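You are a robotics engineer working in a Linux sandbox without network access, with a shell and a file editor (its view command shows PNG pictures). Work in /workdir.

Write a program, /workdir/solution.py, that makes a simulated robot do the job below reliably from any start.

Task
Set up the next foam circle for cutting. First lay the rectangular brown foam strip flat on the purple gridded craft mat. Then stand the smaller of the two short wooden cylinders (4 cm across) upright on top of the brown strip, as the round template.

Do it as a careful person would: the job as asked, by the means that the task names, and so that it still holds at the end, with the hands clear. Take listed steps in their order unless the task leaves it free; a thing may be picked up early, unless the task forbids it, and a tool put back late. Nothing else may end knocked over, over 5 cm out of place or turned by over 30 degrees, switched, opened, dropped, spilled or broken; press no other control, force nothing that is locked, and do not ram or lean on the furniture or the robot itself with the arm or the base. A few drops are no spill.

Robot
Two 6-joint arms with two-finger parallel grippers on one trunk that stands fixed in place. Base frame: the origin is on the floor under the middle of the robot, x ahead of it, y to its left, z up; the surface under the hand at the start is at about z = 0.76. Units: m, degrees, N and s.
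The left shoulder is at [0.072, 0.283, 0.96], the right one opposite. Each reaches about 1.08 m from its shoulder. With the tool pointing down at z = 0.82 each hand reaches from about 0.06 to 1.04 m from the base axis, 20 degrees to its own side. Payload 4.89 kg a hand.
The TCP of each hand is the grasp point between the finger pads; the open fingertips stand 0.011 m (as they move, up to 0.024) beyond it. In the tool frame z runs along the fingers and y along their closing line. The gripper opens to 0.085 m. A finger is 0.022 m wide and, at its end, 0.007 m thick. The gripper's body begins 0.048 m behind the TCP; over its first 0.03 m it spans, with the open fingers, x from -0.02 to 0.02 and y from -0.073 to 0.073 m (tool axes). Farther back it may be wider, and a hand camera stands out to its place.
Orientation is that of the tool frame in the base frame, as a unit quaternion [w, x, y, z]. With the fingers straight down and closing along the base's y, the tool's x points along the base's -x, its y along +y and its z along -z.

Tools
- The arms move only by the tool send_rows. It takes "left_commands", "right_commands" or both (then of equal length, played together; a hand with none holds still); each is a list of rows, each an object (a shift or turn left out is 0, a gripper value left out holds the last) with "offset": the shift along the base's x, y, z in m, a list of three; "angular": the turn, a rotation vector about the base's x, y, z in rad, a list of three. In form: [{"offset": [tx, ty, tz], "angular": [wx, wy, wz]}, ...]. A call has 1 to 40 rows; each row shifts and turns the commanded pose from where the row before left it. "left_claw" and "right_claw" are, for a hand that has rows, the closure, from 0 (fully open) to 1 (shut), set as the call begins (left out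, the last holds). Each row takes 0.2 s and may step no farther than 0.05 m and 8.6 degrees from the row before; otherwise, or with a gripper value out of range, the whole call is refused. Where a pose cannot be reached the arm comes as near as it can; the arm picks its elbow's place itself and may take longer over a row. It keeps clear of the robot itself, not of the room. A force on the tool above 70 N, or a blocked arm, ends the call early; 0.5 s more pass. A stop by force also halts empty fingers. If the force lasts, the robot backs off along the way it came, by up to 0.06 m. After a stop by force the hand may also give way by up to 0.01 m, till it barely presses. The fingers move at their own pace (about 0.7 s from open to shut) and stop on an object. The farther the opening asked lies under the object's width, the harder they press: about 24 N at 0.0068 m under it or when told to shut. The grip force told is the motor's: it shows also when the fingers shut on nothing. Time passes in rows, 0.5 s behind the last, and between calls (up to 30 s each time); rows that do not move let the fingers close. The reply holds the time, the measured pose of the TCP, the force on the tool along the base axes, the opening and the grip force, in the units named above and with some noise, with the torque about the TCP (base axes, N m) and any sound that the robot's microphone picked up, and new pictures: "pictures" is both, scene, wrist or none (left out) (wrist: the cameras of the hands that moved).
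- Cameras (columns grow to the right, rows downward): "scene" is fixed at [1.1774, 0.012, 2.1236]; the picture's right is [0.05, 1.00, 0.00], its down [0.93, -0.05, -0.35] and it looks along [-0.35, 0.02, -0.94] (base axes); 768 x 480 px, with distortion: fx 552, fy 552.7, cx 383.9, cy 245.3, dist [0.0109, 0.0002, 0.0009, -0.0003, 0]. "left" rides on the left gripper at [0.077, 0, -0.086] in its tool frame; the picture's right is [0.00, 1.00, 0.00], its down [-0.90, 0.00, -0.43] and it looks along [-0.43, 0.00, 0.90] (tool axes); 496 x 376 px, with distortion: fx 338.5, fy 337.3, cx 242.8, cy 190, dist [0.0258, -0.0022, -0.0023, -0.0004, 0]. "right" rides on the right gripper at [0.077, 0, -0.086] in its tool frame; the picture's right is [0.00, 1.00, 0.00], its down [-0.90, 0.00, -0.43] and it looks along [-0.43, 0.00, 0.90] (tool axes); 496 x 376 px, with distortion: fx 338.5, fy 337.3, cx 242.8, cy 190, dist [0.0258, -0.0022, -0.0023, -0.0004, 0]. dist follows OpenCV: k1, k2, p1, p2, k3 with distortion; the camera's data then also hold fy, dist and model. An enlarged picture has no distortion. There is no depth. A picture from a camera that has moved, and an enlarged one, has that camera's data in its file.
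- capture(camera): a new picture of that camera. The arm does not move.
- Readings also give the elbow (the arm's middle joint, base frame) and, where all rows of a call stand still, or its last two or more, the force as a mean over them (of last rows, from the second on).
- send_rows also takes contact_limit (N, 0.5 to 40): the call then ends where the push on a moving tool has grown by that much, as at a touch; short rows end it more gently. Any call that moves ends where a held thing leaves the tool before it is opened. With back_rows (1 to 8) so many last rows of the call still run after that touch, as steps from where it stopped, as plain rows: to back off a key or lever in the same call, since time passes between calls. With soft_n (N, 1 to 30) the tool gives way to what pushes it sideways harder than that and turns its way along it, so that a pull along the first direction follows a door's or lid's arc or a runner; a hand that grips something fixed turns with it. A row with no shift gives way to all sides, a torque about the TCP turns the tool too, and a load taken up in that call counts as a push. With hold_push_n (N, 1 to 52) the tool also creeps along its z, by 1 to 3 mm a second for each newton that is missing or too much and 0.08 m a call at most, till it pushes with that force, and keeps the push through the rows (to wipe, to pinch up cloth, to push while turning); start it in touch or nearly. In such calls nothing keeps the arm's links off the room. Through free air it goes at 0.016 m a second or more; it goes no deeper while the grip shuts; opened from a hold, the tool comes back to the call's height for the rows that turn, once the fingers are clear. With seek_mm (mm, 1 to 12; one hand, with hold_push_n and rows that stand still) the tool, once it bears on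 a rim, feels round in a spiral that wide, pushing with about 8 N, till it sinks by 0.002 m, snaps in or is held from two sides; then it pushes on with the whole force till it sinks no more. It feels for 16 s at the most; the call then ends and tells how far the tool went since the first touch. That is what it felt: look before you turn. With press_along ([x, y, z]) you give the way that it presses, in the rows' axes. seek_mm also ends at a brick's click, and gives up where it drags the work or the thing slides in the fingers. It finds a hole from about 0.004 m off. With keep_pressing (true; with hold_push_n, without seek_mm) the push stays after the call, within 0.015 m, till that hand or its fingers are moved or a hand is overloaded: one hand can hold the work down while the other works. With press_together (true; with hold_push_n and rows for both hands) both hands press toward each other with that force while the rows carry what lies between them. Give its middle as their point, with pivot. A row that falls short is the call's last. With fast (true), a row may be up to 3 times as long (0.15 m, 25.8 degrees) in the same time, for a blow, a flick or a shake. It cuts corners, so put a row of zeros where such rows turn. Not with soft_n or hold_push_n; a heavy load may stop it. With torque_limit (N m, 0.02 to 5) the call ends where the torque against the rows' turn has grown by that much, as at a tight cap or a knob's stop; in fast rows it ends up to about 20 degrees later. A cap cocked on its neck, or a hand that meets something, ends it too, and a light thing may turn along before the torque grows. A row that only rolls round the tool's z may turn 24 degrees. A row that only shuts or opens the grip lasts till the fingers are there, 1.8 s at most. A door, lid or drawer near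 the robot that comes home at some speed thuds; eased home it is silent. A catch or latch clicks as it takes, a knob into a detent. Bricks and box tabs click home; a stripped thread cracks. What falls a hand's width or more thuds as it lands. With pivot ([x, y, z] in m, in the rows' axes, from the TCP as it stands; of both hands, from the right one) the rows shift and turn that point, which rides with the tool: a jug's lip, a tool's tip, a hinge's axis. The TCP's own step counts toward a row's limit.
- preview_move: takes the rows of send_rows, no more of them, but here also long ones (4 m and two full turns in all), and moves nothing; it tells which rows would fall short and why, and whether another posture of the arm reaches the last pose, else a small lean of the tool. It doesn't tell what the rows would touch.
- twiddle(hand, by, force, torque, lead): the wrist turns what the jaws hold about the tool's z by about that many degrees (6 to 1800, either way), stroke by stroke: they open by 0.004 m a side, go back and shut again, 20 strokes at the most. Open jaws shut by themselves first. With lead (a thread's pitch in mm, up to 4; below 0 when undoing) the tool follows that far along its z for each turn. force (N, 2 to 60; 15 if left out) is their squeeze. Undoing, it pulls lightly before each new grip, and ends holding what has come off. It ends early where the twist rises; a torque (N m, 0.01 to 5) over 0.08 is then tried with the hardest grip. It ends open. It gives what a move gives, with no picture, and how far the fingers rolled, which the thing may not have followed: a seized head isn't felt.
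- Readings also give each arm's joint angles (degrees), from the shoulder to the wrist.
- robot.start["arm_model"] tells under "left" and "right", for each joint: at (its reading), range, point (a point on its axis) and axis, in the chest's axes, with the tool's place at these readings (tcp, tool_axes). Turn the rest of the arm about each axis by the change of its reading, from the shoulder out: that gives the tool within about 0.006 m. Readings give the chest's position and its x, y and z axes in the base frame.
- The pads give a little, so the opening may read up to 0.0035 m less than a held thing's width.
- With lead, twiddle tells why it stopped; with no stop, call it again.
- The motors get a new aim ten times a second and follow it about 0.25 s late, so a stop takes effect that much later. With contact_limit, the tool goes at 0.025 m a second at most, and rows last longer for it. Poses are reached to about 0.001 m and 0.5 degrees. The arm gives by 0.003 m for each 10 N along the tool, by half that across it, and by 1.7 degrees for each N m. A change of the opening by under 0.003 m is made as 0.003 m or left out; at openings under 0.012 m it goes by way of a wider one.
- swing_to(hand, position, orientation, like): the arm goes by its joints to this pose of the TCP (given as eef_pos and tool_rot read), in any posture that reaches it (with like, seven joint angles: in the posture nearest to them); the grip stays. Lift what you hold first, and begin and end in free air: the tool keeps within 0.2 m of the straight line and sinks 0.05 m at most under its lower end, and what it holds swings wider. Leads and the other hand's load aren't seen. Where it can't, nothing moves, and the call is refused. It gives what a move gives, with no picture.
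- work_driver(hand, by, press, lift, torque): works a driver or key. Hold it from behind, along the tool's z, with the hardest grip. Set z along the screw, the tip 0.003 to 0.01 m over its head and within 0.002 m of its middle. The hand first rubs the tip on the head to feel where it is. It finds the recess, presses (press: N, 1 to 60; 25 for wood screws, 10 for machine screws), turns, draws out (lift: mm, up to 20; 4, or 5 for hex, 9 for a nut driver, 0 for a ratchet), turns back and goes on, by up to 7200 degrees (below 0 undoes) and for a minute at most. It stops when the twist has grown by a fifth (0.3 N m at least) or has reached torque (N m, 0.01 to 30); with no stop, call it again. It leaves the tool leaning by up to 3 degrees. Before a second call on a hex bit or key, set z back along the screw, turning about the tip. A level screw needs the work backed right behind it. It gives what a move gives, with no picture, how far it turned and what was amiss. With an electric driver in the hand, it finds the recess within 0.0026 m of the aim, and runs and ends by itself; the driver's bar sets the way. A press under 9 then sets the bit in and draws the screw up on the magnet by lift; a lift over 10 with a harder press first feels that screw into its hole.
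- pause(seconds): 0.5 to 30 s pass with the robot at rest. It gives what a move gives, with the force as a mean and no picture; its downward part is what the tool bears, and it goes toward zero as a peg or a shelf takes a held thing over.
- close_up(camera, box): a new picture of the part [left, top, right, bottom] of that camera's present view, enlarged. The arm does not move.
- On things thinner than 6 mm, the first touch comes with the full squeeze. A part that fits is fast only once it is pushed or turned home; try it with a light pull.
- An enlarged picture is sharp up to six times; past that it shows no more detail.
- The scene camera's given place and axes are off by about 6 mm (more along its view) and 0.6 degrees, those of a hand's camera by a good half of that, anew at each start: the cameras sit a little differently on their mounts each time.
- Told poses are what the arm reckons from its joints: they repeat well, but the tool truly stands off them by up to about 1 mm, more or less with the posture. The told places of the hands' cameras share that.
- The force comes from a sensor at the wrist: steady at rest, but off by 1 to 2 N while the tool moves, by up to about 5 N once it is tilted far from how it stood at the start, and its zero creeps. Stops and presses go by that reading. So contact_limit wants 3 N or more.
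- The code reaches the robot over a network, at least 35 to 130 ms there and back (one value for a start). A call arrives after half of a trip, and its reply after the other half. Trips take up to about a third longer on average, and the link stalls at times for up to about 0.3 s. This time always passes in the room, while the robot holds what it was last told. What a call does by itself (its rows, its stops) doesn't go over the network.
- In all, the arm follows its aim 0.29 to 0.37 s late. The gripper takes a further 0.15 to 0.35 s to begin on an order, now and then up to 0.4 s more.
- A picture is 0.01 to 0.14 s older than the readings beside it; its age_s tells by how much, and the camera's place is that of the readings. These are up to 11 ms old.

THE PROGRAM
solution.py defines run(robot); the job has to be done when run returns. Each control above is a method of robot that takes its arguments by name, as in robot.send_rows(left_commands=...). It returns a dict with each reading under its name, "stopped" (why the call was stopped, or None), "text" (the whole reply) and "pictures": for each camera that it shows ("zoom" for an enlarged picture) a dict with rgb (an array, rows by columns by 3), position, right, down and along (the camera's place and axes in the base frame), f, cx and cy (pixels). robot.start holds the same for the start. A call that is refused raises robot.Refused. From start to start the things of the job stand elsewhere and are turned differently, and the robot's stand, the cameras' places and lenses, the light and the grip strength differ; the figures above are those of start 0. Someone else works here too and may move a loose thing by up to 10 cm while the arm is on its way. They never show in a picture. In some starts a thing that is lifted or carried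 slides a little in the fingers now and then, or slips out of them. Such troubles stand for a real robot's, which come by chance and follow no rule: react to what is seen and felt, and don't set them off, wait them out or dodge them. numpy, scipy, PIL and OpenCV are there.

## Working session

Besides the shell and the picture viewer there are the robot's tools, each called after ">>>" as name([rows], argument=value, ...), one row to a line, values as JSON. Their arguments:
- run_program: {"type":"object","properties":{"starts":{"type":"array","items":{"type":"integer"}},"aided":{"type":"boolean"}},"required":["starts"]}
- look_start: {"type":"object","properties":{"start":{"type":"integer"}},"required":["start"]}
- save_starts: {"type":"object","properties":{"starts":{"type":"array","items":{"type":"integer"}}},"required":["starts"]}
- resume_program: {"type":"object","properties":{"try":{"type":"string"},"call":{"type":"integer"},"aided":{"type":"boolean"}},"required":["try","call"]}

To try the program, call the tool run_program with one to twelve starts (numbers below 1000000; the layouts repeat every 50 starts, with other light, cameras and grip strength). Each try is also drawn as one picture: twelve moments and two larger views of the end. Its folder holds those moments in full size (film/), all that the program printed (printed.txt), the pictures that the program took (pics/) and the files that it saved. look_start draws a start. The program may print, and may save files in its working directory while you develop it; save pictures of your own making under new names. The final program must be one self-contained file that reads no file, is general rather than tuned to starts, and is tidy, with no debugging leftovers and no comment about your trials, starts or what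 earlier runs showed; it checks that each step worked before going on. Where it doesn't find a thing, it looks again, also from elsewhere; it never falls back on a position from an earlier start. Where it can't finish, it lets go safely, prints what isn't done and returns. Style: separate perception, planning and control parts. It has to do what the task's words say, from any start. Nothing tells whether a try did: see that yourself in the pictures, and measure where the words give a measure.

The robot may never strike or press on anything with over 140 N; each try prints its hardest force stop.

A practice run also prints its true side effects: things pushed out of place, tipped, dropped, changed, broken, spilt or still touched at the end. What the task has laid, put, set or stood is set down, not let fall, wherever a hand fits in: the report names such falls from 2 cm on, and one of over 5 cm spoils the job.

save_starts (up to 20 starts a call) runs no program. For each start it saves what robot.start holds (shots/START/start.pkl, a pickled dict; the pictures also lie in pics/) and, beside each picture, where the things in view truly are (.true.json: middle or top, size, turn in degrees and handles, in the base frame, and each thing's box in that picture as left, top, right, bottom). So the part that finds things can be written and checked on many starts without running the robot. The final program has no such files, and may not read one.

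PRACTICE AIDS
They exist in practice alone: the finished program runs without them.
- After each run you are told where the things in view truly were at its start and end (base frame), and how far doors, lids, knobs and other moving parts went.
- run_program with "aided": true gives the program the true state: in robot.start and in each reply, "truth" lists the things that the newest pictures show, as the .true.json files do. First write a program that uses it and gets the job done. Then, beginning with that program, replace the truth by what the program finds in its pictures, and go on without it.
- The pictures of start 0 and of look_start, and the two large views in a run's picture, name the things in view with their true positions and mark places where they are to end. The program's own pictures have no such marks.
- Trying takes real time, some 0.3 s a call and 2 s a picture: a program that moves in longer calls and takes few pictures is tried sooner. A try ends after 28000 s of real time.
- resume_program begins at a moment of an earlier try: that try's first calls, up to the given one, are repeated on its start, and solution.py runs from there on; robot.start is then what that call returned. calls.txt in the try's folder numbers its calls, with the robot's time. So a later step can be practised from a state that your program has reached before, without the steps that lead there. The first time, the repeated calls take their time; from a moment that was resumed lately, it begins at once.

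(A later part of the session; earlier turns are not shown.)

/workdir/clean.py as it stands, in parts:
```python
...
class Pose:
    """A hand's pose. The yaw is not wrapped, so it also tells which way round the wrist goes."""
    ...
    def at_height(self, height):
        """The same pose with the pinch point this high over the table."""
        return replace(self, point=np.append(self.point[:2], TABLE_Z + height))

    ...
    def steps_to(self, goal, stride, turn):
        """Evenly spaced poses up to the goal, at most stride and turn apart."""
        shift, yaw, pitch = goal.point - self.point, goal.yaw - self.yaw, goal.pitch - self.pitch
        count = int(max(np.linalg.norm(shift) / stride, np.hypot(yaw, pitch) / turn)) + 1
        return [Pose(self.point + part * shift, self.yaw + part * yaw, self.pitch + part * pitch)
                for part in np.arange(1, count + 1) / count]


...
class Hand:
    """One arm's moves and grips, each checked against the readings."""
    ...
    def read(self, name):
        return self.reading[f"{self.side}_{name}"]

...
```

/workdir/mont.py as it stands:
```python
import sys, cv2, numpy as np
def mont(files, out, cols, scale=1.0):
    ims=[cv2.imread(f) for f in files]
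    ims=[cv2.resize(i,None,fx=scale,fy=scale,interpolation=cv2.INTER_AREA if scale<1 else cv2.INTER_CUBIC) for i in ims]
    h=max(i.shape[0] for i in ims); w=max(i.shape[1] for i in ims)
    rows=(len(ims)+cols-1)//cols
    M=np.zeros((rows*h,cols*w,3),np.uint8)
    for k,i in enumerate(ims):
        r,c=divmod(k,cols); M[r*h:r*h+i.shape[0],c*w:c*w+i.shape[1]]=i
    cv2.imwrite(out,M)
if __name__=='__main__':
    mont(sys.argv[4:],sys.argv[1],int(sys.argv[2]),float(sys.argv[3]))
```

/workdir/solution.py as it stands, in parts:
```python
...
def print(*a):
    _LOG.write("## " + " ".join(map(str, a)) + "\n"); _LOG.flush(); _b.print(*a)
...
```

```bash
cd /workdir && cut -c1-150 runs/010_start21/log.txt | sed -n '33,48p'; head -32 runs/010_start10/calls.txt | cut -c1-100 | tail -14; cat clean.py > solution.py; cat >> solution.py <<'EOF'

def run(robot):
    import time
    hand = Hand(robot, "right")
    for side,pick,place in (("right",Pose(np.array([0.391,0.292,0.76]),175,32),Pose(np.array([0.87,0.069,0.76]),170,32)),
                     ("left",Pose(np.array([0.391,0.292,0.76]),-50,32),Pose(np.array([0.87,0.069,0.76]),-170,32)),
                     ("left",Pose(np.array([0.391,0.292,0.76]),-150,32),Pose(np.array([0.87,0.069,0.76]),-170,32))):
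        hand = Hand(robot, side)
        here=hand.pose; rows=[]
        tcp, rotation = np.array(hand.read("eef_pos")), hand.rotation
        for goal in (pick.at_height(0.14), pick, place, place.at_height(0.14)):
            for here in here.steps_to(goal, 0.3, 60):
                rows.append({"offset": (here.tcp - tcp).tolist(), "angular": (here.rotation * rotation.inv()).as_rotvec().tolist()})
                tcp, rotation = here.tcp, here.rotation
        t=time.time()
        r=robot.preview_move(**{side+"_commands":rows})
        print(len(rows), time.time()-t, {k:v for k,v in r.items() if k!='pictures'})
EOF
python mont.py /tmp/m.png 3 1 $(ls runs/010_start21/pics/*right.png | sed -n '6,11p')
```

```text
31 capt scene t=None [('foam ', [0.845, 0.006, 0.766], -106.0, 0), ('small', [0.605, -0.145, 0.77], -126.0, 0)]
32 send right t=72.5 n=23 [0.8434, 0.0207, 0.9236] F[3.0, -0.5, -2.7] op=0.0555 g=0.0 J[26, 54, 0, 55, 133, 111, -142] 
33 capt right t=None [('foam ', [0.845, 0.006, 0.766], -106.0, 0), ('small', [0.605, -0.145, 0.77], -126.0, 0)]
34 send right t=74.0 n=3 [0.8608, 0.0049, 0.8207] F[3.5, -0.6, -1.7] op=0.0555 g=0.1 J[25, 61, 0, 57, 143, 110, -144] 
35 capt right t=None [('foam ', [0.845, 0.006, 0.766], -106.0, 0), ('small', [0.605, -0.145, 0.77], -126.0, 0)]
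36 send right t=75.5 n=3 [0.8611, 0.0046, 0.9234] F[3.3, -0.3, -2.1] op=0.0555 g=0.0 J[25, 54, 0, 54, 133, 110, -143] 
37 capt right t=None [('foam ', [0.845, 0.006, 0.766], -106.0, 0), ('small', [0.605, -0.145, 0.77], -126.0, 0)]
38 send right t=77.1 n=3 [0.8601, 0.0045, 0.82] F[3.3, 0.1, -2.6] op=0.0555 g=0.1 J[25, 61, 0, 57, 143, 111, -143] 
39 capt right t=None [('foam ', [0.845, 0.006, 0.766], -106.0, 0), ('small', [0.605, -0.145, 0.77], -126.0, 0)]
40 send right t=78.6 n=3 [0.8601, 0.0041, 0.9241] F[3.6, -0.3, -2.0] op=0.0555 g=0.1 J[25, 54, 0, 54, 134, 110, -144] 
41 capt right t=None [('foam ', [0.845, 0.006, 0.766], -106.0, 0), ('small', [0.605, -0.145, 0.77], -126.0, 0)]
42 send right t=80.2 n=3 [0.8598, 0.0045, 0.8195] F[3.7, -0.4, -2.0] op=0.0555 g=0.0 J[25, 61, 0, 57, 143, 110, -143] 
43 capt right t=None [('foam ', [0.845, 0.006, 0.766], -106.0, 0), ('small', [0.605, -0.145, 0.77], -126.0, 0)]
44 send right t=81.6 n=1 [0.8602, 0.0035, 0.8143] F[3.6, -0.4, -2.4] op=0.0555 g=0.0 J[25, 61, 0, 57, 144, 111, -144] 
45 send right t=85.0 n=15 [0.8601, 0.0035, 0.7876] F[3.6, -0.8, -0.7] op=0.0555 g=0.1 J[25, 63, 0, 57, 146, 110, -144] stopped in row 14 (right hand):
46 send right t=85.9 n=1 [0.8602, 0.0035, 0.7899] F[3.7, -0.7, -2.9] op=0.0555 g=0.1 J[25, 63, 0, 57, 146, 111, -144] 
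19 33.4 s send_rows
20 38.9 s send_rows
21 38.9 s capture
22 39.1 s capture
23 47.0 s send_rows
24 47.0 s capture
25 48.2 s send_rows
26 49.3 s send_rows
27 54.9 s send_rows
28 55.0 s capture
29 63.2 s send_rows
30 63.3 s capture
31 64.5 s send_rows
32 66.4 s send_rows
```

>>> resume_program(try="runs/010_start10", call=22)

```text
start 10: the program ran to its end; ended at 39 s after 3 calls; force stops 0; side effects: none; picture: runs/011_start10/film.png
truly, at the start (base frame, m): foam strip middle [0.561, -0.062, 0.761], turned -147.0 degrees; gridded craft mat middle [0.934, 0.008, 0.765], turned -89.0 degrees; small wooden cake tier middle [0.391, 0.292, 0.77], turned -119.0 degrees; green foam scrap middle [0.71, 0.247, 0.765], turned -90.0 degrees; foam strip middle [0.679, -0.335, 0.761], turned -91.0 degrees; pink foam scrap middle [0.733, 0.23, 0.765], turned -90.0 degrees; foam disc middle [0.787, -0.32, 0.765], turned -90.0 degrees; foam strip middle [0.675, -0.39, 0.761], turned -87.0 degrees; doll plate middle [0.787, -0.32, 0.765], turned -90.0 degrees; foam cookie middle [0.765, -0.395, 0.761], turned -90.0 degrees; pencil middle [0.814, 0.396, 0.763], turned -1.0 degrees; right mouse button middle [0.826, 0.282, 0.776], turned to -0.0 degrees (shut 0.0, open 1.0); scroll wheel middle [0.823, 0.27, 0.777], turned to 0.0 degrees (shut 0.0, open 360.0); foam cookie middle [0.79, -0.43, 0.761], turned -90.0 degrees; foam disc middle [0.875, -0.32, 0.765], turned -90.0 degrees; doll plate middle [0.875, -0.32, 0.765], turned -90.0 degrees
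truly, at the end (base frame, m): foam strip middle [0.87, 0.069, 0.767], turned -100.0 degrees; gridded craft mat middle [0.934, 0.008, 0.765], turned -89.0 degrees; small wooden cake tier middle [0.391, 0.292, 0.77], turned -119.0 degrees; punch lever middle [0.717, -0.565, 0.847], turned to -0.0 degrees (shut 0.0, open 20.0); punch ram middle [0.69, -0.565, 0.816], slid to 0.0 (shut 0.0, open 0.022); punch catch drawer middle [0.671, -0.565, 0.769], slid to 0.0 (shut 0.0, open 0.062); circle punch middle [0.705, -0.565, 0.8], turned -90.0 degrees; glue dish middle [0.67, -0.695, 0.771], turned -90.0 degrees; index card middle [0.665, 0.71, 0.761], turned -86.0 degrees; foam strip middle [0.675, -0.39, 0.761], turned -87.0 degrees; large wooden cake tier middle [0.785, -0.485, 0.77], turned -90.0 degrees; foam strip middle [0.679, -0.335, 0.761], turned -91.0 degrees; rubber stamp middle [0.68, 0.85, 0.799], turned -80.0 degrees; foam cookie middle [0.765, -0.395, 0.761], turned -90.0 degrees
truly, parts that move: right mouse button turns from 0 (shut) to 1 (open) degrees: -0 at the start, -0 to -0 on the way, -0 at the end; scroll wheel turns from 0 (shut) to 360 (open) degrees: 0 at the start, 0 to 0 on the way, 0 at the end; punch lever turns from 0 (shut) to 20 (open) degrees: -0 at the start, -0 to -0 on the way, -0 at the end; punch catch drawer slides from 0 (shut) to 62 (open) mm: 0 at the start, 0 to 0 on the way, 0 at the end; left mouse button turns from 0 (shut) to 1 (open) degrees: -0 at the start, -0 to -0 on the way, -0 at the end; punch ram slides from 0 (shut) to 22 (open) mm: 0 at the start, 0 to 0 on the way, 0 at the end
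7 0.25400638580322266 {'stopped': None, 'text': 'right hand would fall short: row 4 (row 4: the arm would meet the other arm; short by 0.089 m and 0.0 degrees; another posture of the arm reaches the last pose)', 'right hand would fall short': 'row 4 (row 4: the arm would meet the other arm; short by 0.089 m and 0.0 degrees; another posture of the arm reaches the last pose)'}
7 0.11849737167358398 {'stopped': None, 'text': 'every row is in reach', 'every row is in reach': ''}
7 0.13504314422607422 {'stopped': None, 'text': 'every row is in reach', 'every row is in reach': ''}
```

View /tmp/m.png

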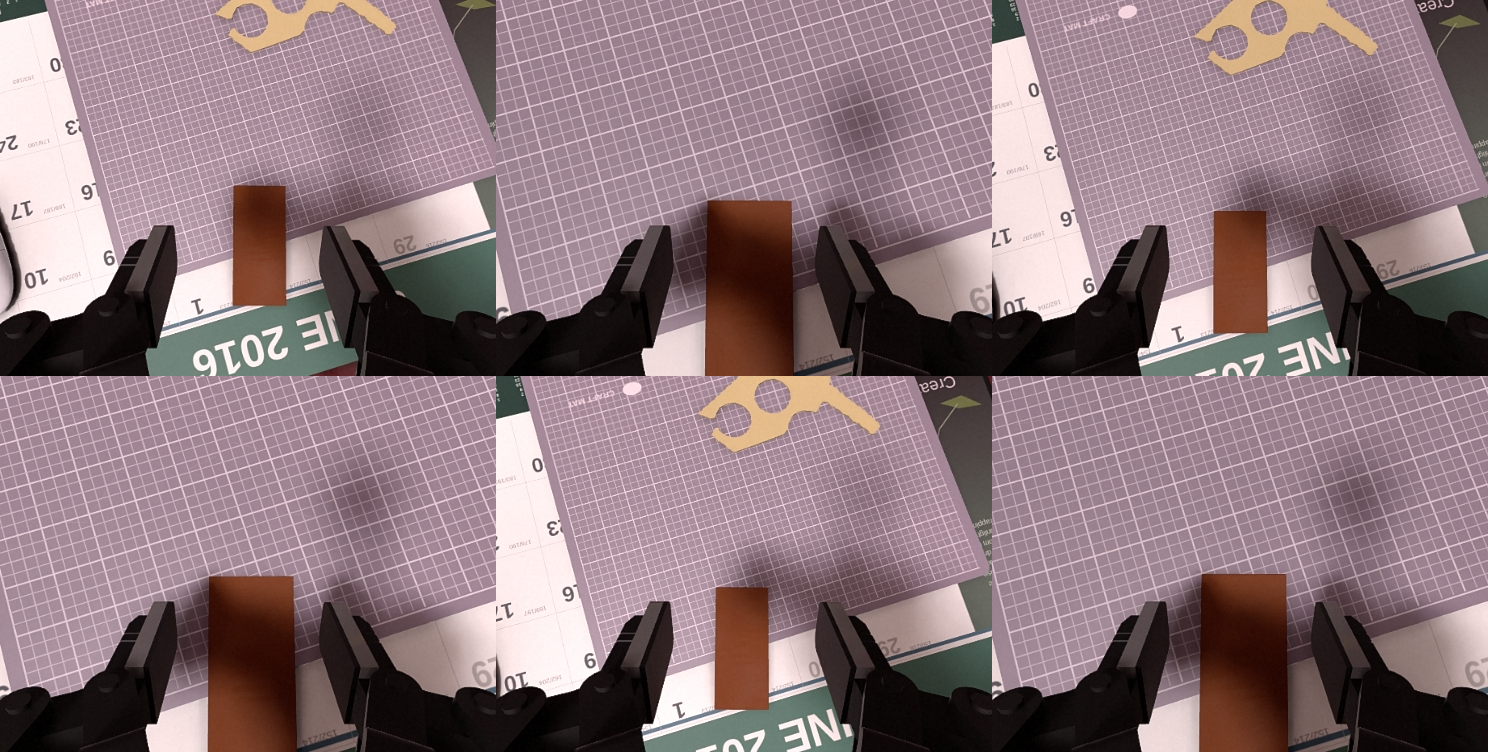

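```bash
cd /workdir && cat build.sh && wc -l src/*.py && cat src/a_head.py src/c_planning.py
```

```text
cd /workdir; cat src/a_head.py src/b_perception.py src/c_planning.py src/d_control.py > per.py
grep -v "DBG" per.py > clean.py
if [ "$1" = dev ]; then cat clean.py src/z_dev.py > solution.py; else cp clean.py solution.py; fi
   33 src/a_head.py
  287 src/b_perception.py
  220 src/c_planning.py
  380 src/d_control.py
   28 src/z_dev.py
  948 total
"""Lay the brown foam strip on the craft mat, then stand the small wooden cylinder on it.

Perception turns pictures into places, planning chooses arms, grips and the spot on the mat,
and control moves the arms and checks each step. Units are metres, degrees and newtons.
"""
from dataclasses import dataclass, replace
from itertools import combinations, product

import cv2
import numpy as np
from scipy.spatial.transform import Rotation

TABLE_Z = 0.76
STRIP_LENGTH, STRIP_WIDTH, STRIP_THICKNESS = 0.095, 0.042, 0.002
CYLINDER_WIDTH, CYLINDER_HEIGHT = 0.04, 0.02
MAT_AREA = 0.28 * 0.32
MAT_RISE = 0.006  # of the mat's face over the table


def direction(angle):
    """The unit vector in the table's plane at this angle from the base's x."""
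    return np.array([np.cos(np.radians(angle)), np.sin(np.radians(angle))])


def distance(a, b):
    """The distance of two points as seen from above."""
    return float(np.hypot(a[0] - b[0], a[1] - b[1]))


def among(point, others, within):
    return any(distance(point, other) < within for other in others)


# ---------------------------------------------------------------------------------------------
# Planning
# ---------------------------------------------------------------------------------------------

SIDES = {"left": 1, "right": -1}
FINGERS_DOWN = Rotation.from_quat([0, 1, 0, 0])
PINCH_POINT = np.array([-0.0105, 0.0, 0.0222])  # between the pads' low corners, in tool axes

# Flat fingertips ride up over the thin strip, while the corners of leaning ones catch its edges.
# The lean also lengthens the reach and has the hand's camera look down at the work.
PITCHES = (32, 42, 52)
LOOK_HEIGHT = 0.14
CARRY_HEIGHT = 0.035
STRIP_GAP = 0.056  # the jaws' opening on the way down
CYLINDER_GAP = 0.06
BERTH = 0.085  # that the carried strip's middle keeps from the cylinder's


@dataclass(frozen=True)
class Pose:
    """A hand's pose. The yaw is not wrapped, so it also tells which way round the wrist goes."""
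    point: np.ndarray  # the pinch point
    yaw: float
    pitch: float

    @property
    def ahead(self):
        """The level direction in which the fingers lean; the jaws close across it."""
        return -direction(self.yaw)

    @property
    def rotation(self):
        return Rotation.from_euler("ZY", [self.yaw, self.pitch], degrees=True) * FINGERS_DOWN

    @property
    def tcp(self):
        return self.point - self.rotation.apply(PINCH_POINT)

    def over(self, place):
        return replace(self, point=np.append(place[:2], self.point[2]))

    def at_height(self, height):
        """The same pose with the pinch point this high over the table."""
        return replace(self, point=np.append(self.point[:2], TABLE_Z + height))

    def raised(self, rise):
        return replace(self, point=self.point + [0, 0, rise])

    def steps_to(self, goal, stride, turn):
        """Evenly spaced poses up to the goal, at most stride and turn apart."""
        shift, yaw, pitch = goal.point - self.point, goal.yaw - self.yaw, goal.pitch - self.pitch
        count = int(max(np.linalg.norm(shift) / stride, np.hypot(yaw, pitch) / turn)) + 1
        return [Pose(self.point + part * shift, self.yaw + part * yaw, self.pitch + part * pitch)
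                for part in np.arange(1, count + 1) / count]


def parked(side):
    """A pose clear of the work and of the scene camera's view."""
    return Pose(np.array([0.5, 0.58 * SIDES[side], TABLE_Z + 0.28]), 0, 0)


def lookouts(side):
    """Poses from which a hand's camera sees this side of the table."""
    return [Pose(np.array([x, y * SIDES[side], TABLE_Z + 0.33]), 0, pitch)
            for x, y, pitch in ((0.45, 0.2, 20), (0.6, 0.25, 10), (0.72, 0.08, 0))]


class Kinematics:
    """An arm's joint model, for telling which routes it can follow and how easily."""

    ELBOW = 2

    def __init__(self, start, side):
        model = start["arm_model"][side]
        chest, origin = np.array(start["chest axes"]), np.array(start["chest position"])
        used = [i for i, (low, high) in enumerate(model["range"]) if high > low]
        self.rest = np.array(model["at"])[used]
        self.limits = np.array(model["range"])[used].T + [[7], [-7]]
        self.limits[:, self.ELBOW] = 14, 142
        self.axes = np.array(model["axis"])[used] @ chest
        self.axes /= np.linalg.norm(self.axes, axis=1, keepdims=True)
        self.points = np.array(model["point"])[used] @ chest + origin
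        self.tcp = np.array(model["tcp"]) @ chest + origin
        self.tool = (np.array(model["tool_axes"]) @ chest).T
        self.park = parked(side)
        self.park_joints = self.rest
        for pose in Pose(self.tcp, 0, 0).steps_to(self.park, 0.1, 25):
            self.park_joints = self.solve(pose, self.park_joints)[0]

    def solve(self, pose, joints):
        """The joint angles for a pose, sought from the given ones, and whether they reach it."""
        goal, goal_tool = pose.tcp, pose.rotation.as_matrix()
        for _ in range(12):
            turns = Rotation.from_rotvec(self.axes * np.radians(joints - self.rest)[:, None])
            rotation, shift, axes, points = np.eye(3), np.zeros(3), [], []
            for axis, point, turn in zip(self.axes, self.points, turns.as_matrix()):
                axes.append(rotation @ axis)
                points.append(rotation @ point + shift)
                shift, rotation = shift + rotation @ (point - turn @ point), rotation @ turn
            tcp = rotation @ self.tcp + shift
            twist = Rotation.from_matrix(goal_tool @ (rotation @ self.tool).T).as_rotvec()
            error = np.append(goal - tcp, 0.3 * twist)
            if np.linalg.norm(error) < 0.001:
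                return joints, True
            jacobian = np.hstack([np.cross(axes, tcp - np.array(points)), 0.3 * np.array(axes)]).T
            step = np.linalg.solve(jacobian.T @ jacobian + 1e-4 * np.eye(6), jacobian.T @ error)
            joints = joints + np.clip(np.degrees(step), -25, 25)
        return joints, False

    def strain(self, route):
        """How near a route from the parked pose takes the joints to their limits.

        It is infinite if the arm cannot follow the route.
        """
        here, joints, worst = self.park, self.park_joints, 0.0
        for goal in route:
            for here in here.steps_to(goal, 0.12, 30):
                joints, reached = self.solve(here, joints)
                slack = np.minimum(joints - self.limits[0], self.limits[1] - joints)
                if not reached or slack.min() < 0:
                    return np.inf
                worst = max(worst, np.sum(np.maximum(0, 1 - slack / 20) ** 2))
        return worst

    def visit_strain(self, pose):
        return self.strain([pose.at_height(LOOK_HEIGHT), pose])

    def transfer_strain(self, pick, place):
        return self.strain([pick.at_height(LOOK_HEIGHT), pick, place,
                            place.at_height(LOOK_HEIGHT), self.park])


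def plan_transfer(arms, source, pick_yaws, target, place_yaws):
    """The side, pick pose and place pose of the easiest transfer, or None if there is none.

    place_yaws maps each yaw that is allowed at the target to its extra cost.
    """
    for pitch in PITCHES:
        options = []
        for side, arm in arms.items():
            ends = []
            for spot, yaws in ((source, dict.fromkeys(pick_yaws, 0)), (target, place_yaws)):
                poses = [Pose(np.append(spot, TABLE_Z), yaw, pitch) for yaw in yaws]
                costs = [arm.visit_strain(pose) + yaws[pose.yaw] for pose in poses]
                ends.append([end for end in zip(costs, poses) if np.isfinite(end[0])])
            crossing = 4 * max(0.0, -SIDES[side] * source[1])
            for (pick_cost, pick), (place_cost, place) in product(*ends):
                turning = abs(pick.yaw - place.yaw) / 300
                options.append((pick_cost + place_cost + crossing + turning, side, pick, place))
        for _, side, pick, place in sorted(options, key=lambda option: option[0])[:20]:
            if np.isfinite(arms[side].transfer_strain(pick, place)):
                return side, pick, place
    return None


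def yaws_along(angle):
    """The yaws at which the fingers lean along a line of this angle."""
    return [yaw for yaw in angle % 180 + np.arange(-360, 360, 180) if abs(yaw) < 230]


def yaws_near(angle):
    """All yaws, each with a cost that grows as the fingers lean off a line of this angle."""
    return {yaw + off: (off / 25) ** 2 for yaw in yaws_along(angle) for off in range(-90, 90, 10)}


def spot_on_mat(mat):
    """The bare spot nearest the robot's middle at which the strip has room all round it."""
    wanted = min(0.082, mat.room.max() - 0.003)
    if wanted < 0.58 * STRIP_LENGTH:
        return None
    spots = mat.spots[mat.room >= wanted]
    return spots[np.argmin(spots[:, 0] + 0.3 * np.abs(spots[:, 1]))]


def strip_grip(strip, pose, cylinder, preferred):
    """The pose that pinches the strip's long edges, near its middle but clear of the cylinder."""
    pose = replace(pose, yaw=pose.yaw + (strip.angle - pose.yaw + 90) % 180 - 90)

    def cost(shift):
        crowding = 0.0
        if cylinder is not None:
            offset = cylinder - strip.centre
            along = abs(offset @ pose.ahead - shift - 0.003) - 0.017
            across = abs(offset @ direction(pose.yaw + 90)) - STRIP_GAP / 2 - 0.016
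            crowding = CYLINDER_WIDTH / 2 + 0.005 - np.hypot(max(along, 0), max(across, 0))
        return abs(shift - preferred) + 10 * max(crowding, 0)

    return pose.over(strip.centre + pose.ahead * min(np.linspace(-0.028, 0.028, 15), key=cost))


def way_round(start, goal, obstacle):
    """The poses by which a carried thing gets to the goal without passing over the obstacle."""
    way = goal.point[:2] - start.point[:2]
    if obstacle is None or np.linalg.norm(way) < BERTH:
        return [goal]
    sideways = np.array([-way[1], way[0]]) / np.linalg.norm(way)
    offset = obstacle - start.point[:2]
    part, across = offset @ way / (way @ way), offset @ sideways
    if not 0 < part < 1 or abs(across) > BERTH:
        return [goal]
    beside = obstacle - np.copysign(BERTH, across) * sideways
    return [replace(goal.over(beside), yaw=start.yaw + part * (goal.yaw - start.yaw)), goal]


def lies_inside(strip, mat):
    return all(mat.depth_of(point) > 0.002 for point in strip.rim())


def lies_on(strip, mat, cylinder):
    """Whether the strip lies wholly on the mat, and on nothing else."""
    cluttered = [point for point in strip.rim(0.008)
                 if mat.depth_of(point) > 0.025 and not mat.bare_at(point)
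                 and (cylinder is None or distance(point, cylinder) > 0.05)]
    return lies_inside(strip, mat) and len(cluttered) < 6


def surface_at(place, mat):
    return TABLE_Z + MAT_RISE * (mat.depth_of(place) > 0)
```

```bash
cd /workdir && cat src/d_control.py src/z_dev.py
```

```text
# ---------------------------------------------------------------------------------------------
# Control
# ---------------------------------------------------------------------------------------------

FULL_OPENING = 0.085
MAX_ROWS = 40
MAX_ROUNDS = 20
TOUCH_TOLERANCE = 0.009  # a touch higher than this over the surface is on some other thing
STRIP_SQUEEZE = 0.0032  # gentle, so that the foam does not buckle
GRIP_SHIFTS = (0, 0, 0.016, -0.016, 0.028, -0.028)  # along the strip, for one pinch after another
CYLINDER_SQUEEZE = 0.007
CYLINDER_CLEARANCE = 0.005  # keeps the fingertips off the strip under the cylinder


class Setback(Exception):
    """A step did not work out; the job goes on from a fresh look at the table."""


class BadSighting(Setback):
    """A thing is not where the wider view put it, or that place is out of reach."""


def finger_reach(opening):
    """How far the fingertips stand beyond the TCP: they move forward as they close."""
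    return np.interp(opening, [0.025, 0.038, 0.047, 0.055, 0.068, 0.085],
                     [0.024, 0.0229, 0.0217, 0.02, 0.0168, 0.011])


class Hand:
    """One arm's moves and grips, each checked against the readings."""

    def __init__(self, robot, side):
        self.robot, self.side = robot, side
        self.reading = robot.start
        self.winding = 0.0  # the rough yaw, which tells the turn that a measured yaw is in
        self.squeezed_to = None  # the opening asked for, while a thing is gripped
        self.symmetry = np.zeros(len(SIDEWAYS_ERRORS))

    def read(self, name):
        return self.reading[f"{self.side}_{name}"]

    @property
    def rotation(self):
        return Rotation.from_quat(np.roll(self.read("tool_rot"), -1))

    @property
    def pose(self):
        yaw, pitch, _ = (self.rotation * FINGERS_DOWN.inv()).as_euler("ZYX", degrees=True)
        point = self.read("eef_pos") + self.rotation.apply(PINCH_POINT)
        return Pose(point, self.winding + (yaw - self.winding + 180) % 360 - 180, pitch)

    @property
    def holding(self):
        return (self.squeezed_to is not None and self.read("grip_force") > 1.2
                and self.read("opening") > self.squeezed_to + 0.0008)

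    def send(self, rows, **options):
        self.reading = self.robot.send_rows(**{f"{self.side}_commands": rows}, **options)
        return self.reading["stopped"]

    def drive(self, goal, stride, **options):
        """Goes straight toward the goal; returns why it stopped short, or None."""
        steps = self.pose.steps_to(goal, stride, 7.5)
        for first in range(0, len(steps), MAX_ROWS):
            part = steps[first:first + MAX_ROWS]
            tcp, rotation, rows = np.array(self.read("eef_pos")), self.rotation, []
            for step in part:
                turn = (step.rotation * rotation.inv()).as_rotvec()
                rows.append({"offset": (step.tcp - tcp).tolist(), "angular": turn.tolist()})
                tcp, rotation = step.tcp, step.rotation
            stopped = self.send(rows, **options)
            self.winding = min(part, key=lambda step: (
                (step.rotation * self.rotation.inv()).magnitude())).yaw
            if stopped:
                return stopped
        return None

    def check_grip(self):
        if self.squeezed_to is not None and not self.holding:
            raise Setback("the thing slipped out of the fingers")

    def move(self, goal, stride=0.04, **options):
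        stopped = self.drive(goal, stride, **options)
        self.check_grip()
        if stopped or np.linalg.norm(self.pose.point - goal.point) > 0.008:
            raise Setback(f"the {self.side} arm fell short of its goal ({stopped})")

    def settle_at(self, goal):
        """Moves, and takes out what is left of the error."""
        self.move(goal, 0.02)
        if distance(self.pose.point, goal.point) > 0.0008:
            self.move(goal, 0.02)

    def touch_down(self, surface):
        """Sinks till it feels something; returns how far above the surface that was."""
        pose = self.pose
        stopped = self.drive(pose.raised(surface - 0.012 - pose.point[2]), 0.0025, contact_limit=3)
        self.check_grip()
        if not stopped:
            raise Setback("nothing was felt where the surface should be")
        return self.pose.point[2] - surface

    def jaws(self, opening):
        """The option of a move that asks for this opening."""
        return {f"{self.side}_claw": max(0.0, 1 - opening / FULL_OPENING)}

    def set_jaws(self, opening):
        self.send([{"offset": [0, 0, 0]}] * 3, **self.jaws(opening))

    def look(self):
        """A picture from the hand's camera, whose place is put right by the fingers in view."""
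        picture = self.robot.capture(camera=self.side)["pictures"][self.side]
        opening = self.read("opening")
        tips = [(0, side * opening / 2, finger_reach(opening)) for side in (-1, 1)]
        self.symmetry += finger_symmetry(picture, self.read("eef_pos") + self.rotation.apply(tips))
        error = SIDEWAYS_ERRORS[self.symmetry.argmax()]
        return displaced(picture, -error * np.asarray(picture["right"]))

    def pinch(self, pose, surface, width, squeeze, clearance):
        """Grips a thing of this width, with the fingertips this far off the surface it lies on."""
        self.settle_at(pose.at_height(CARRY_HEIGHT - 0.005))
        if self.touch_down(surface) > TOUCH_TOLERANCE:
            raise Setback("a finger landed on something")
        advance = finger_reach(width) - finger_reach(self.read("opening"))
        rise = advance * np.cos(np.radians(pose.pitch)) + clearance
        self.send([{"offset": [0, 0, rise]}])
        self.squeezed_to = width - squeeze
        self.set_jaws(self.squeezed_to)
        if not self.holding or abs(self.read("opening") - width) > 0.004:
            self.release()
            raise Setback("the fingers did not close on the thing")

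    def carry(self, place, obstacle=None):
        """Lifts the held thing and takes it over the place, just high enough to clear the rest."""
        self.move(self.pose.at_height(CARRY_HEIGHT), 0.008)
        for pose in way_round(self.pose, place.at_height(CARRY_HEIGHT), obstacle):
            self.move(pose, 0.025)

    def release(self):
        self.squeezed_to = None
        self.set_jaws(max(CYLINDER_GAP, self.read("opening")))

    def park(self):
        """Lets go of anything only once it is down, then rises and goes aside."""
        if self.holding:
            try:
                self.touch_down(TABLE_Z)
            except Setback as setback:
                print(f"While setting a thing down: {setback}.")
        if self.squeezed_to is not None:
            self.release()
        if self.pose.point[2] < TABLE_Z + LOOK_HEIGHT - 0.01:
            self.drive(self.pose.at_height(LOOK_HEIGHT), 0.03)
        if distance(self.pose.point, parked(self.side).point) > 0.01:
            self.drive(parked(self.side), 0.04)


class Job:
    """Looks at the table, does the first step that is not yet done, and looks again."""

    def __init__(self, robot):
        self.robot = robot
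        self.hands = {side: Hand(robot, side) for side in SIDES}
        self.arms = {side: Kinematics(robot.start, side) for side in SIDES}
        self.scene_error = np.zeros(3)
        self.mat = self.strip = self.cylinder = None
        self.false_strips, self.false_cylinders = [], []
        self.strip_set_down = self.cylinder_set_down = False
        self.missed_pinches = self.cylinder_settings = 0
        self.cylinder_home = None

    def run(self):
        """Returns None once the job is done, else what is left undone."""
        left = "the strip is not on the mat, nor the cylinder on the strip"
        for rounds_left in range(MAX_ROUNDS, -1, -1):
            try:
                self.survey()
                if not (self.strip_set_down and lies_on(self.strip, self.mat, self.cylinder)):
                    left = "the strip is not on the mat, nor the cylinder on the strip"
                    covered = self.cylinder_within(STRIP_LENGTH / 2, STRIP_WIDTH / 2)
                    step = self.clear_strip if covered else self.lay_strip
                elif not (self.cylinder_set_down and self.cylinder_within(0.025, 0.007)):
                    left = "the cylinder is not centred on the strip"
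                    step = self.stand_cylinder
                else:
                    return None
                if rounds_left:
                    step()
            except (Setback, self.robot.Refused) as setback:
                print(f"Setback: {setback}.")
        return left

    def cylinder_within(self, along, across):
        """Whether the cylinder stands this near to the strip's middle."""
        return (self.cylinder is not None
                and np.all(np.abs(self.strip.offset_of(self.cylinder)) < (along, across)))

    def park(self):
        for hand in self.hands.values():
            hand.park()

    def views(self):
        """Yields pictures of the table: from the scene camera first, then from the hands."""
        self.park()
        picture = self.robot.capture(camera="scene")["pictures"]["scene"]
        yield displaced(picture, -self.scene_error)
        rows, columns = picture["rgb"].shape[:2]
        for left, top in product((0, 0.4 * columns), (0, 0.4 * rows)):
            box = [int(v) for v in (left, top, left + 0.6 * columns, top + 0.6 * rows)]
            picture = self.robot.close_up(camera="scene", box=box)["pictures"]["zoom"]
            yield displaced(picture, -self.scene_error)
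        for side, hand in self.hands.items():
            for pose in lookouts(side):
                hand.move(pose)
                yield hand.look()
            hand.park()

    def survey(self):
        """Finds the mat, the strip and, unless it is hidden, the cylinder afresh."""
        mat = strip = cylinder = None
        surface = TABLE_Z + MAT_RISE / 2
        for picture in self.views():
            mat = mat or find_mat(picture)
            strip = strip or find_strip(picture, surface, ignore=self.false_strips)
            if cylinder is None:
                cylinder = find_cylinder(picture, surface, ignore=self.false_cylinders)
            if mat and strip and cylinder is not None:
                break
        self.park()
        if cylinder is None:
            self.false_cylinders.clear()
        if strip is None:
            self.false_strips.clear()
        if not (mat and strip):
            raise Setback(f"the {'strip' if mat else 'mat'} was not seen")
        self.mat, self.strip, self.cylinder = mat, strip, cylinder

    def calibrate_scene(self, strip):
        """Makes the scene camera agree with a hand's closer view of the strip on the mat."""
        seen = find_strip(next(self.views()), TABLE_Z + MAT_RISE, strip.centre)
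        if seen and distance(seen.centre, strip.centre) < 0.04:
            self.scene_error[:2] += seen.centre - strip.centre

    def line_up(self, ends, gap, aim):
        """Plans a transfer and comes down over the thing, aiming anew from each picture.

        Returns the hand, the pick pose and the place pose once the aim holds.
        """
        plan = plan_transfer(self.arms, *ends)
        if plan is None:
            raise BadSighting("neither arm can make the move")
        side, pick, place = plan
        hand, height = self.hands[side], LOOK_HEIGHT
        for _ in range(7):
            hand.move(pick.at_height(height), **hand.jaws(gap))
            aimed = aim(hand.look(), pick)
            if aimed is None:
                if height == LOOK_HEIGHT:
                    raise BadSighting("the hand's camera did not see the thing")
                height = LOOK_HEIGHT
                continue
            if not np.isfinite(self.arms[side].transfer_strain(aimed, place)):
                raise Setback("the thing lies out of this arm's way")
            if (height == CARRY_HEIGHT and distance(aimed.point, pick.point) < 0.006
                    and abs(aimed.yaw - pick.yaw) < 4):
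                return hand, aimed, place
            pick, height = aimed, CARRY_HEIGHT
        raise Setback("the thing did not stay put")

    def put_back(self, hand, pick, reason):
        """Returns the held thing to where it came from, and gives the step up."""
        hand.carry(pick)
        hand.park()
        raise Setback(reason)

    def aim_at_strip(self, picture, pose):
        surface = surface_at(pose.point, self.mat)
        strip = find_strip(picture, surface, pose.point)
        if strip is None:
            return None
        cylinder = find_cylinder(picture, surface, strip.centre, 0.12)
        self.strip, self.cylinder = strip, self.cylinder if cylinder is None else cylinder
        shift = GRIP_SHIFTS[self.missed_pinches % len(GRIP_SHIFTS)]
        return strip_grip(strip, pose, self.cylinder, shift)

    def aim_at_cylinder(self, picture, pose):
        centre = find_cylinder(picture, surface_at(pose.point, self.mat), pose.point)
        return None if centre is None else pose.over(centre - 0.003 * pose.ahead)

    def lay_strip(self):
        spot = spot_on_mat(self.mat)
        if spot is None:
            raise Setback("there is no room on the mat")
        ends = self.strip.centre, yaws_along(self.strip.angle), spot, yaws_near(0)
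        try:
            hand, pick, place = self.line_up(ends, STRIP_GAP, self.aim_at_strip)
        except BadSighting:
            self.false_strips.append(self.strip.centre)
            raise
        self.strip_set_down = self.cylinder_set_down = False
        self.missed_pinches += 1
        hand.pinch(pick, surface_at(pick.point, self.mat), STRIP_WIDTH, STRIP_SQUEEZE, 0.0)
        off_middle = (pick.point[:2] - self.strip.centre) @ pick.ahead
        hand.carry(place.over(spot + off_middle * place.ahead), self.cylinder)
        self.missed_pinches = 0
        if hand.touch_down(TABLE_Z + MAT_RISE) > TOUCH_TOLERANCE:
            self.put_back(hand, pick, "something was in the strip's way")
        hand.release()
        self.strip_set_down = True
        hand.move(hand.pose.raised(0.08), 0.02)
        strip = find_strip(hand.look(), TABLE_Z + MAT_RISE, spot)
        if strip is None:
            raise Setback("the strip was not seen where it was laid")
        self.calibrate_scene(strip)

    def take_cylinder(self, target, place_yaws):
        """Picks the cylinder up and carries it over the target."""
        if self.cylinder is None:
            raise Setback("the cylinder was not seen")
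        ends = self.cylinder, range(-200, 201, 25), target, place_yaws
        try:
            hand, pick, place = self.line_up(ends, CYLINDER_GAP, self.aim_at_cylinder)
        except BadSighting:
            self.false_cylinders.append(self.cylinder)
            raise
        self.cylinder_set_down = False
        if self.cylinder_home is None:
            self.cylinder_home = pick.point[:2]
        hand.pinch(pick, surface_at(pick.point, self.mat), CYLINDER_WIDTH, CYLINDER_SQUEEZE,
                   CYLINDER_CLEARANCE)
        hand.carry(place.over(target - 0.005 * place.ahead))
        return hand, pick, place

    def clear_strip(self):
        """Takes the cylinder off a strip that still has to be moved."""
        if self.cylinder_home is None:
            self.cylinder_home = self.cylinder - 0.1 * direction(self.strip.angle + 90)
        hand, _, _ = self.take_cylinder(self.cylinder_home, yaws_near(0))
        hand.park()

    def stand_cylinder(self):
        hand, pick, place = self.take_cylinder(self.strip.centre, yaws_near(self.strip.angle))
        surface = TABLE_Z + MAT_RISE
        # The held cylinder and the strip are measured in one picture, so camera errors cancel.
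        for _ in range(5):
            picture, pose = hand.look(), hand.pose
            held = find_cylinder(picture, pose.point[2] - CYLINDER_CLEARANCE, pose.point, 0.05)
            strip = find_strip(picture, surface, pose.point)
            if strip is None or not lies_inside(strip, self.mat):
                self.put_back(hand, pick, "the strip was not seen where it had been")
            if held is None:
                self.put_back(hand, pick, "the cylinder does not sit right in the fingers")
            miss = strip.centre - held
            hand.settle_at(place.over(pose.point[:2] + miss).at_height(MAT_RISE + 0.017))
            if np.linalg.norm(miss) < 0.0025 and pose.point[2] < surface + 0.022:
                break
        else:
            self.put_back(hand, pick, "the cylinder could not be lined up with the strip")
        hand.touch_down(surface + STRIP_THICKNESS)
        hand.release()
        self.cylinder_settings += 1
        hand.move(hand.pose.raised(0.06), 0.015)
        picture = hand.look()
        strip = find_strip(picture, surface, strip.centre)
        cylinder = find_cylinder(picture, surface + STRIP_THICKNESS, hand.pose.point, 0.08)
        if strip is None or cylinder is None:
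            raise Setback("the cylinder was not seen standing on the strip")
        along, across = strip.offset_of(cylinder)
        print(f"The cylinder stands {along * 1000:.1f} mm along and {across * 1000:.1f} mm across "
              "from the strip's middle.")
        self.cylinder_set_down = abs(across) < 0.0005 + 0.001 * self.cylinder_settings


def run(robot):
    job = Job(robot)
    try:
        left = job.run()
    finally:
        job.park()
    print(f"Not done: {left}." if left else "Done: the cylinder stands on the strip, on the mat.")


# ---- development wrapper ----
import json as _json, builtins as _b
_run = run
_LOG = open("log.txt", "w")
def print(*a):
    _LOG.write("## " + " ".join(map(str, a)) + "\n"); _LOG.flush(); _b.print(*a)
class _Spy:
    def __init__(self, robot):
        self._r = robot; self.start = robot.start; self.Refused = robot.Refused; self.n = 0
    def __getattr__(self, name):
        def call(**kw):
            r = getattr(self._r, name)(**kw); self.n += 1
            side = "left" if "left_commands" in kw or kw.get("camera") == "left" else "right"
            line = f"{self.n} {name[:4]} {kw.get('camera') or side} t={r.get('clock')}"
            if name == "send_rows":
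                line += f" n={len(kw[side+'_commands'])} {r[side+'_eef_pos']} F{r[side+'_wrist_force']} op={r[side+'_opening']} g={r[side+'_grip_force']} J{[round(j) for j in r[side+'_joint angles']]} {(r['stopped'] or '')[:70]}"
            T = r.get("truth")
            if T and name != "send_rows":
                T = T if isinstance(T, list) else T["things"]
                line += " " + str([(t["name"][:5], t["centre"], t["yaw"], t["tilt"]) for t in T if t["name"] in ("foam strip", "small wooden cake tier") and t["centre"][1] > -0.6][:2])
                with open("truth.jsonl", "a") as f: f.write(_json.dumps({"n": self.n, "cam": kw.get("camera"), "things": T}) + "\n")
            _LOG.write(line + "\n"); _LOG.flush()
            return r
        return call
def run(robot):
    _run(_Spy(robot))
```

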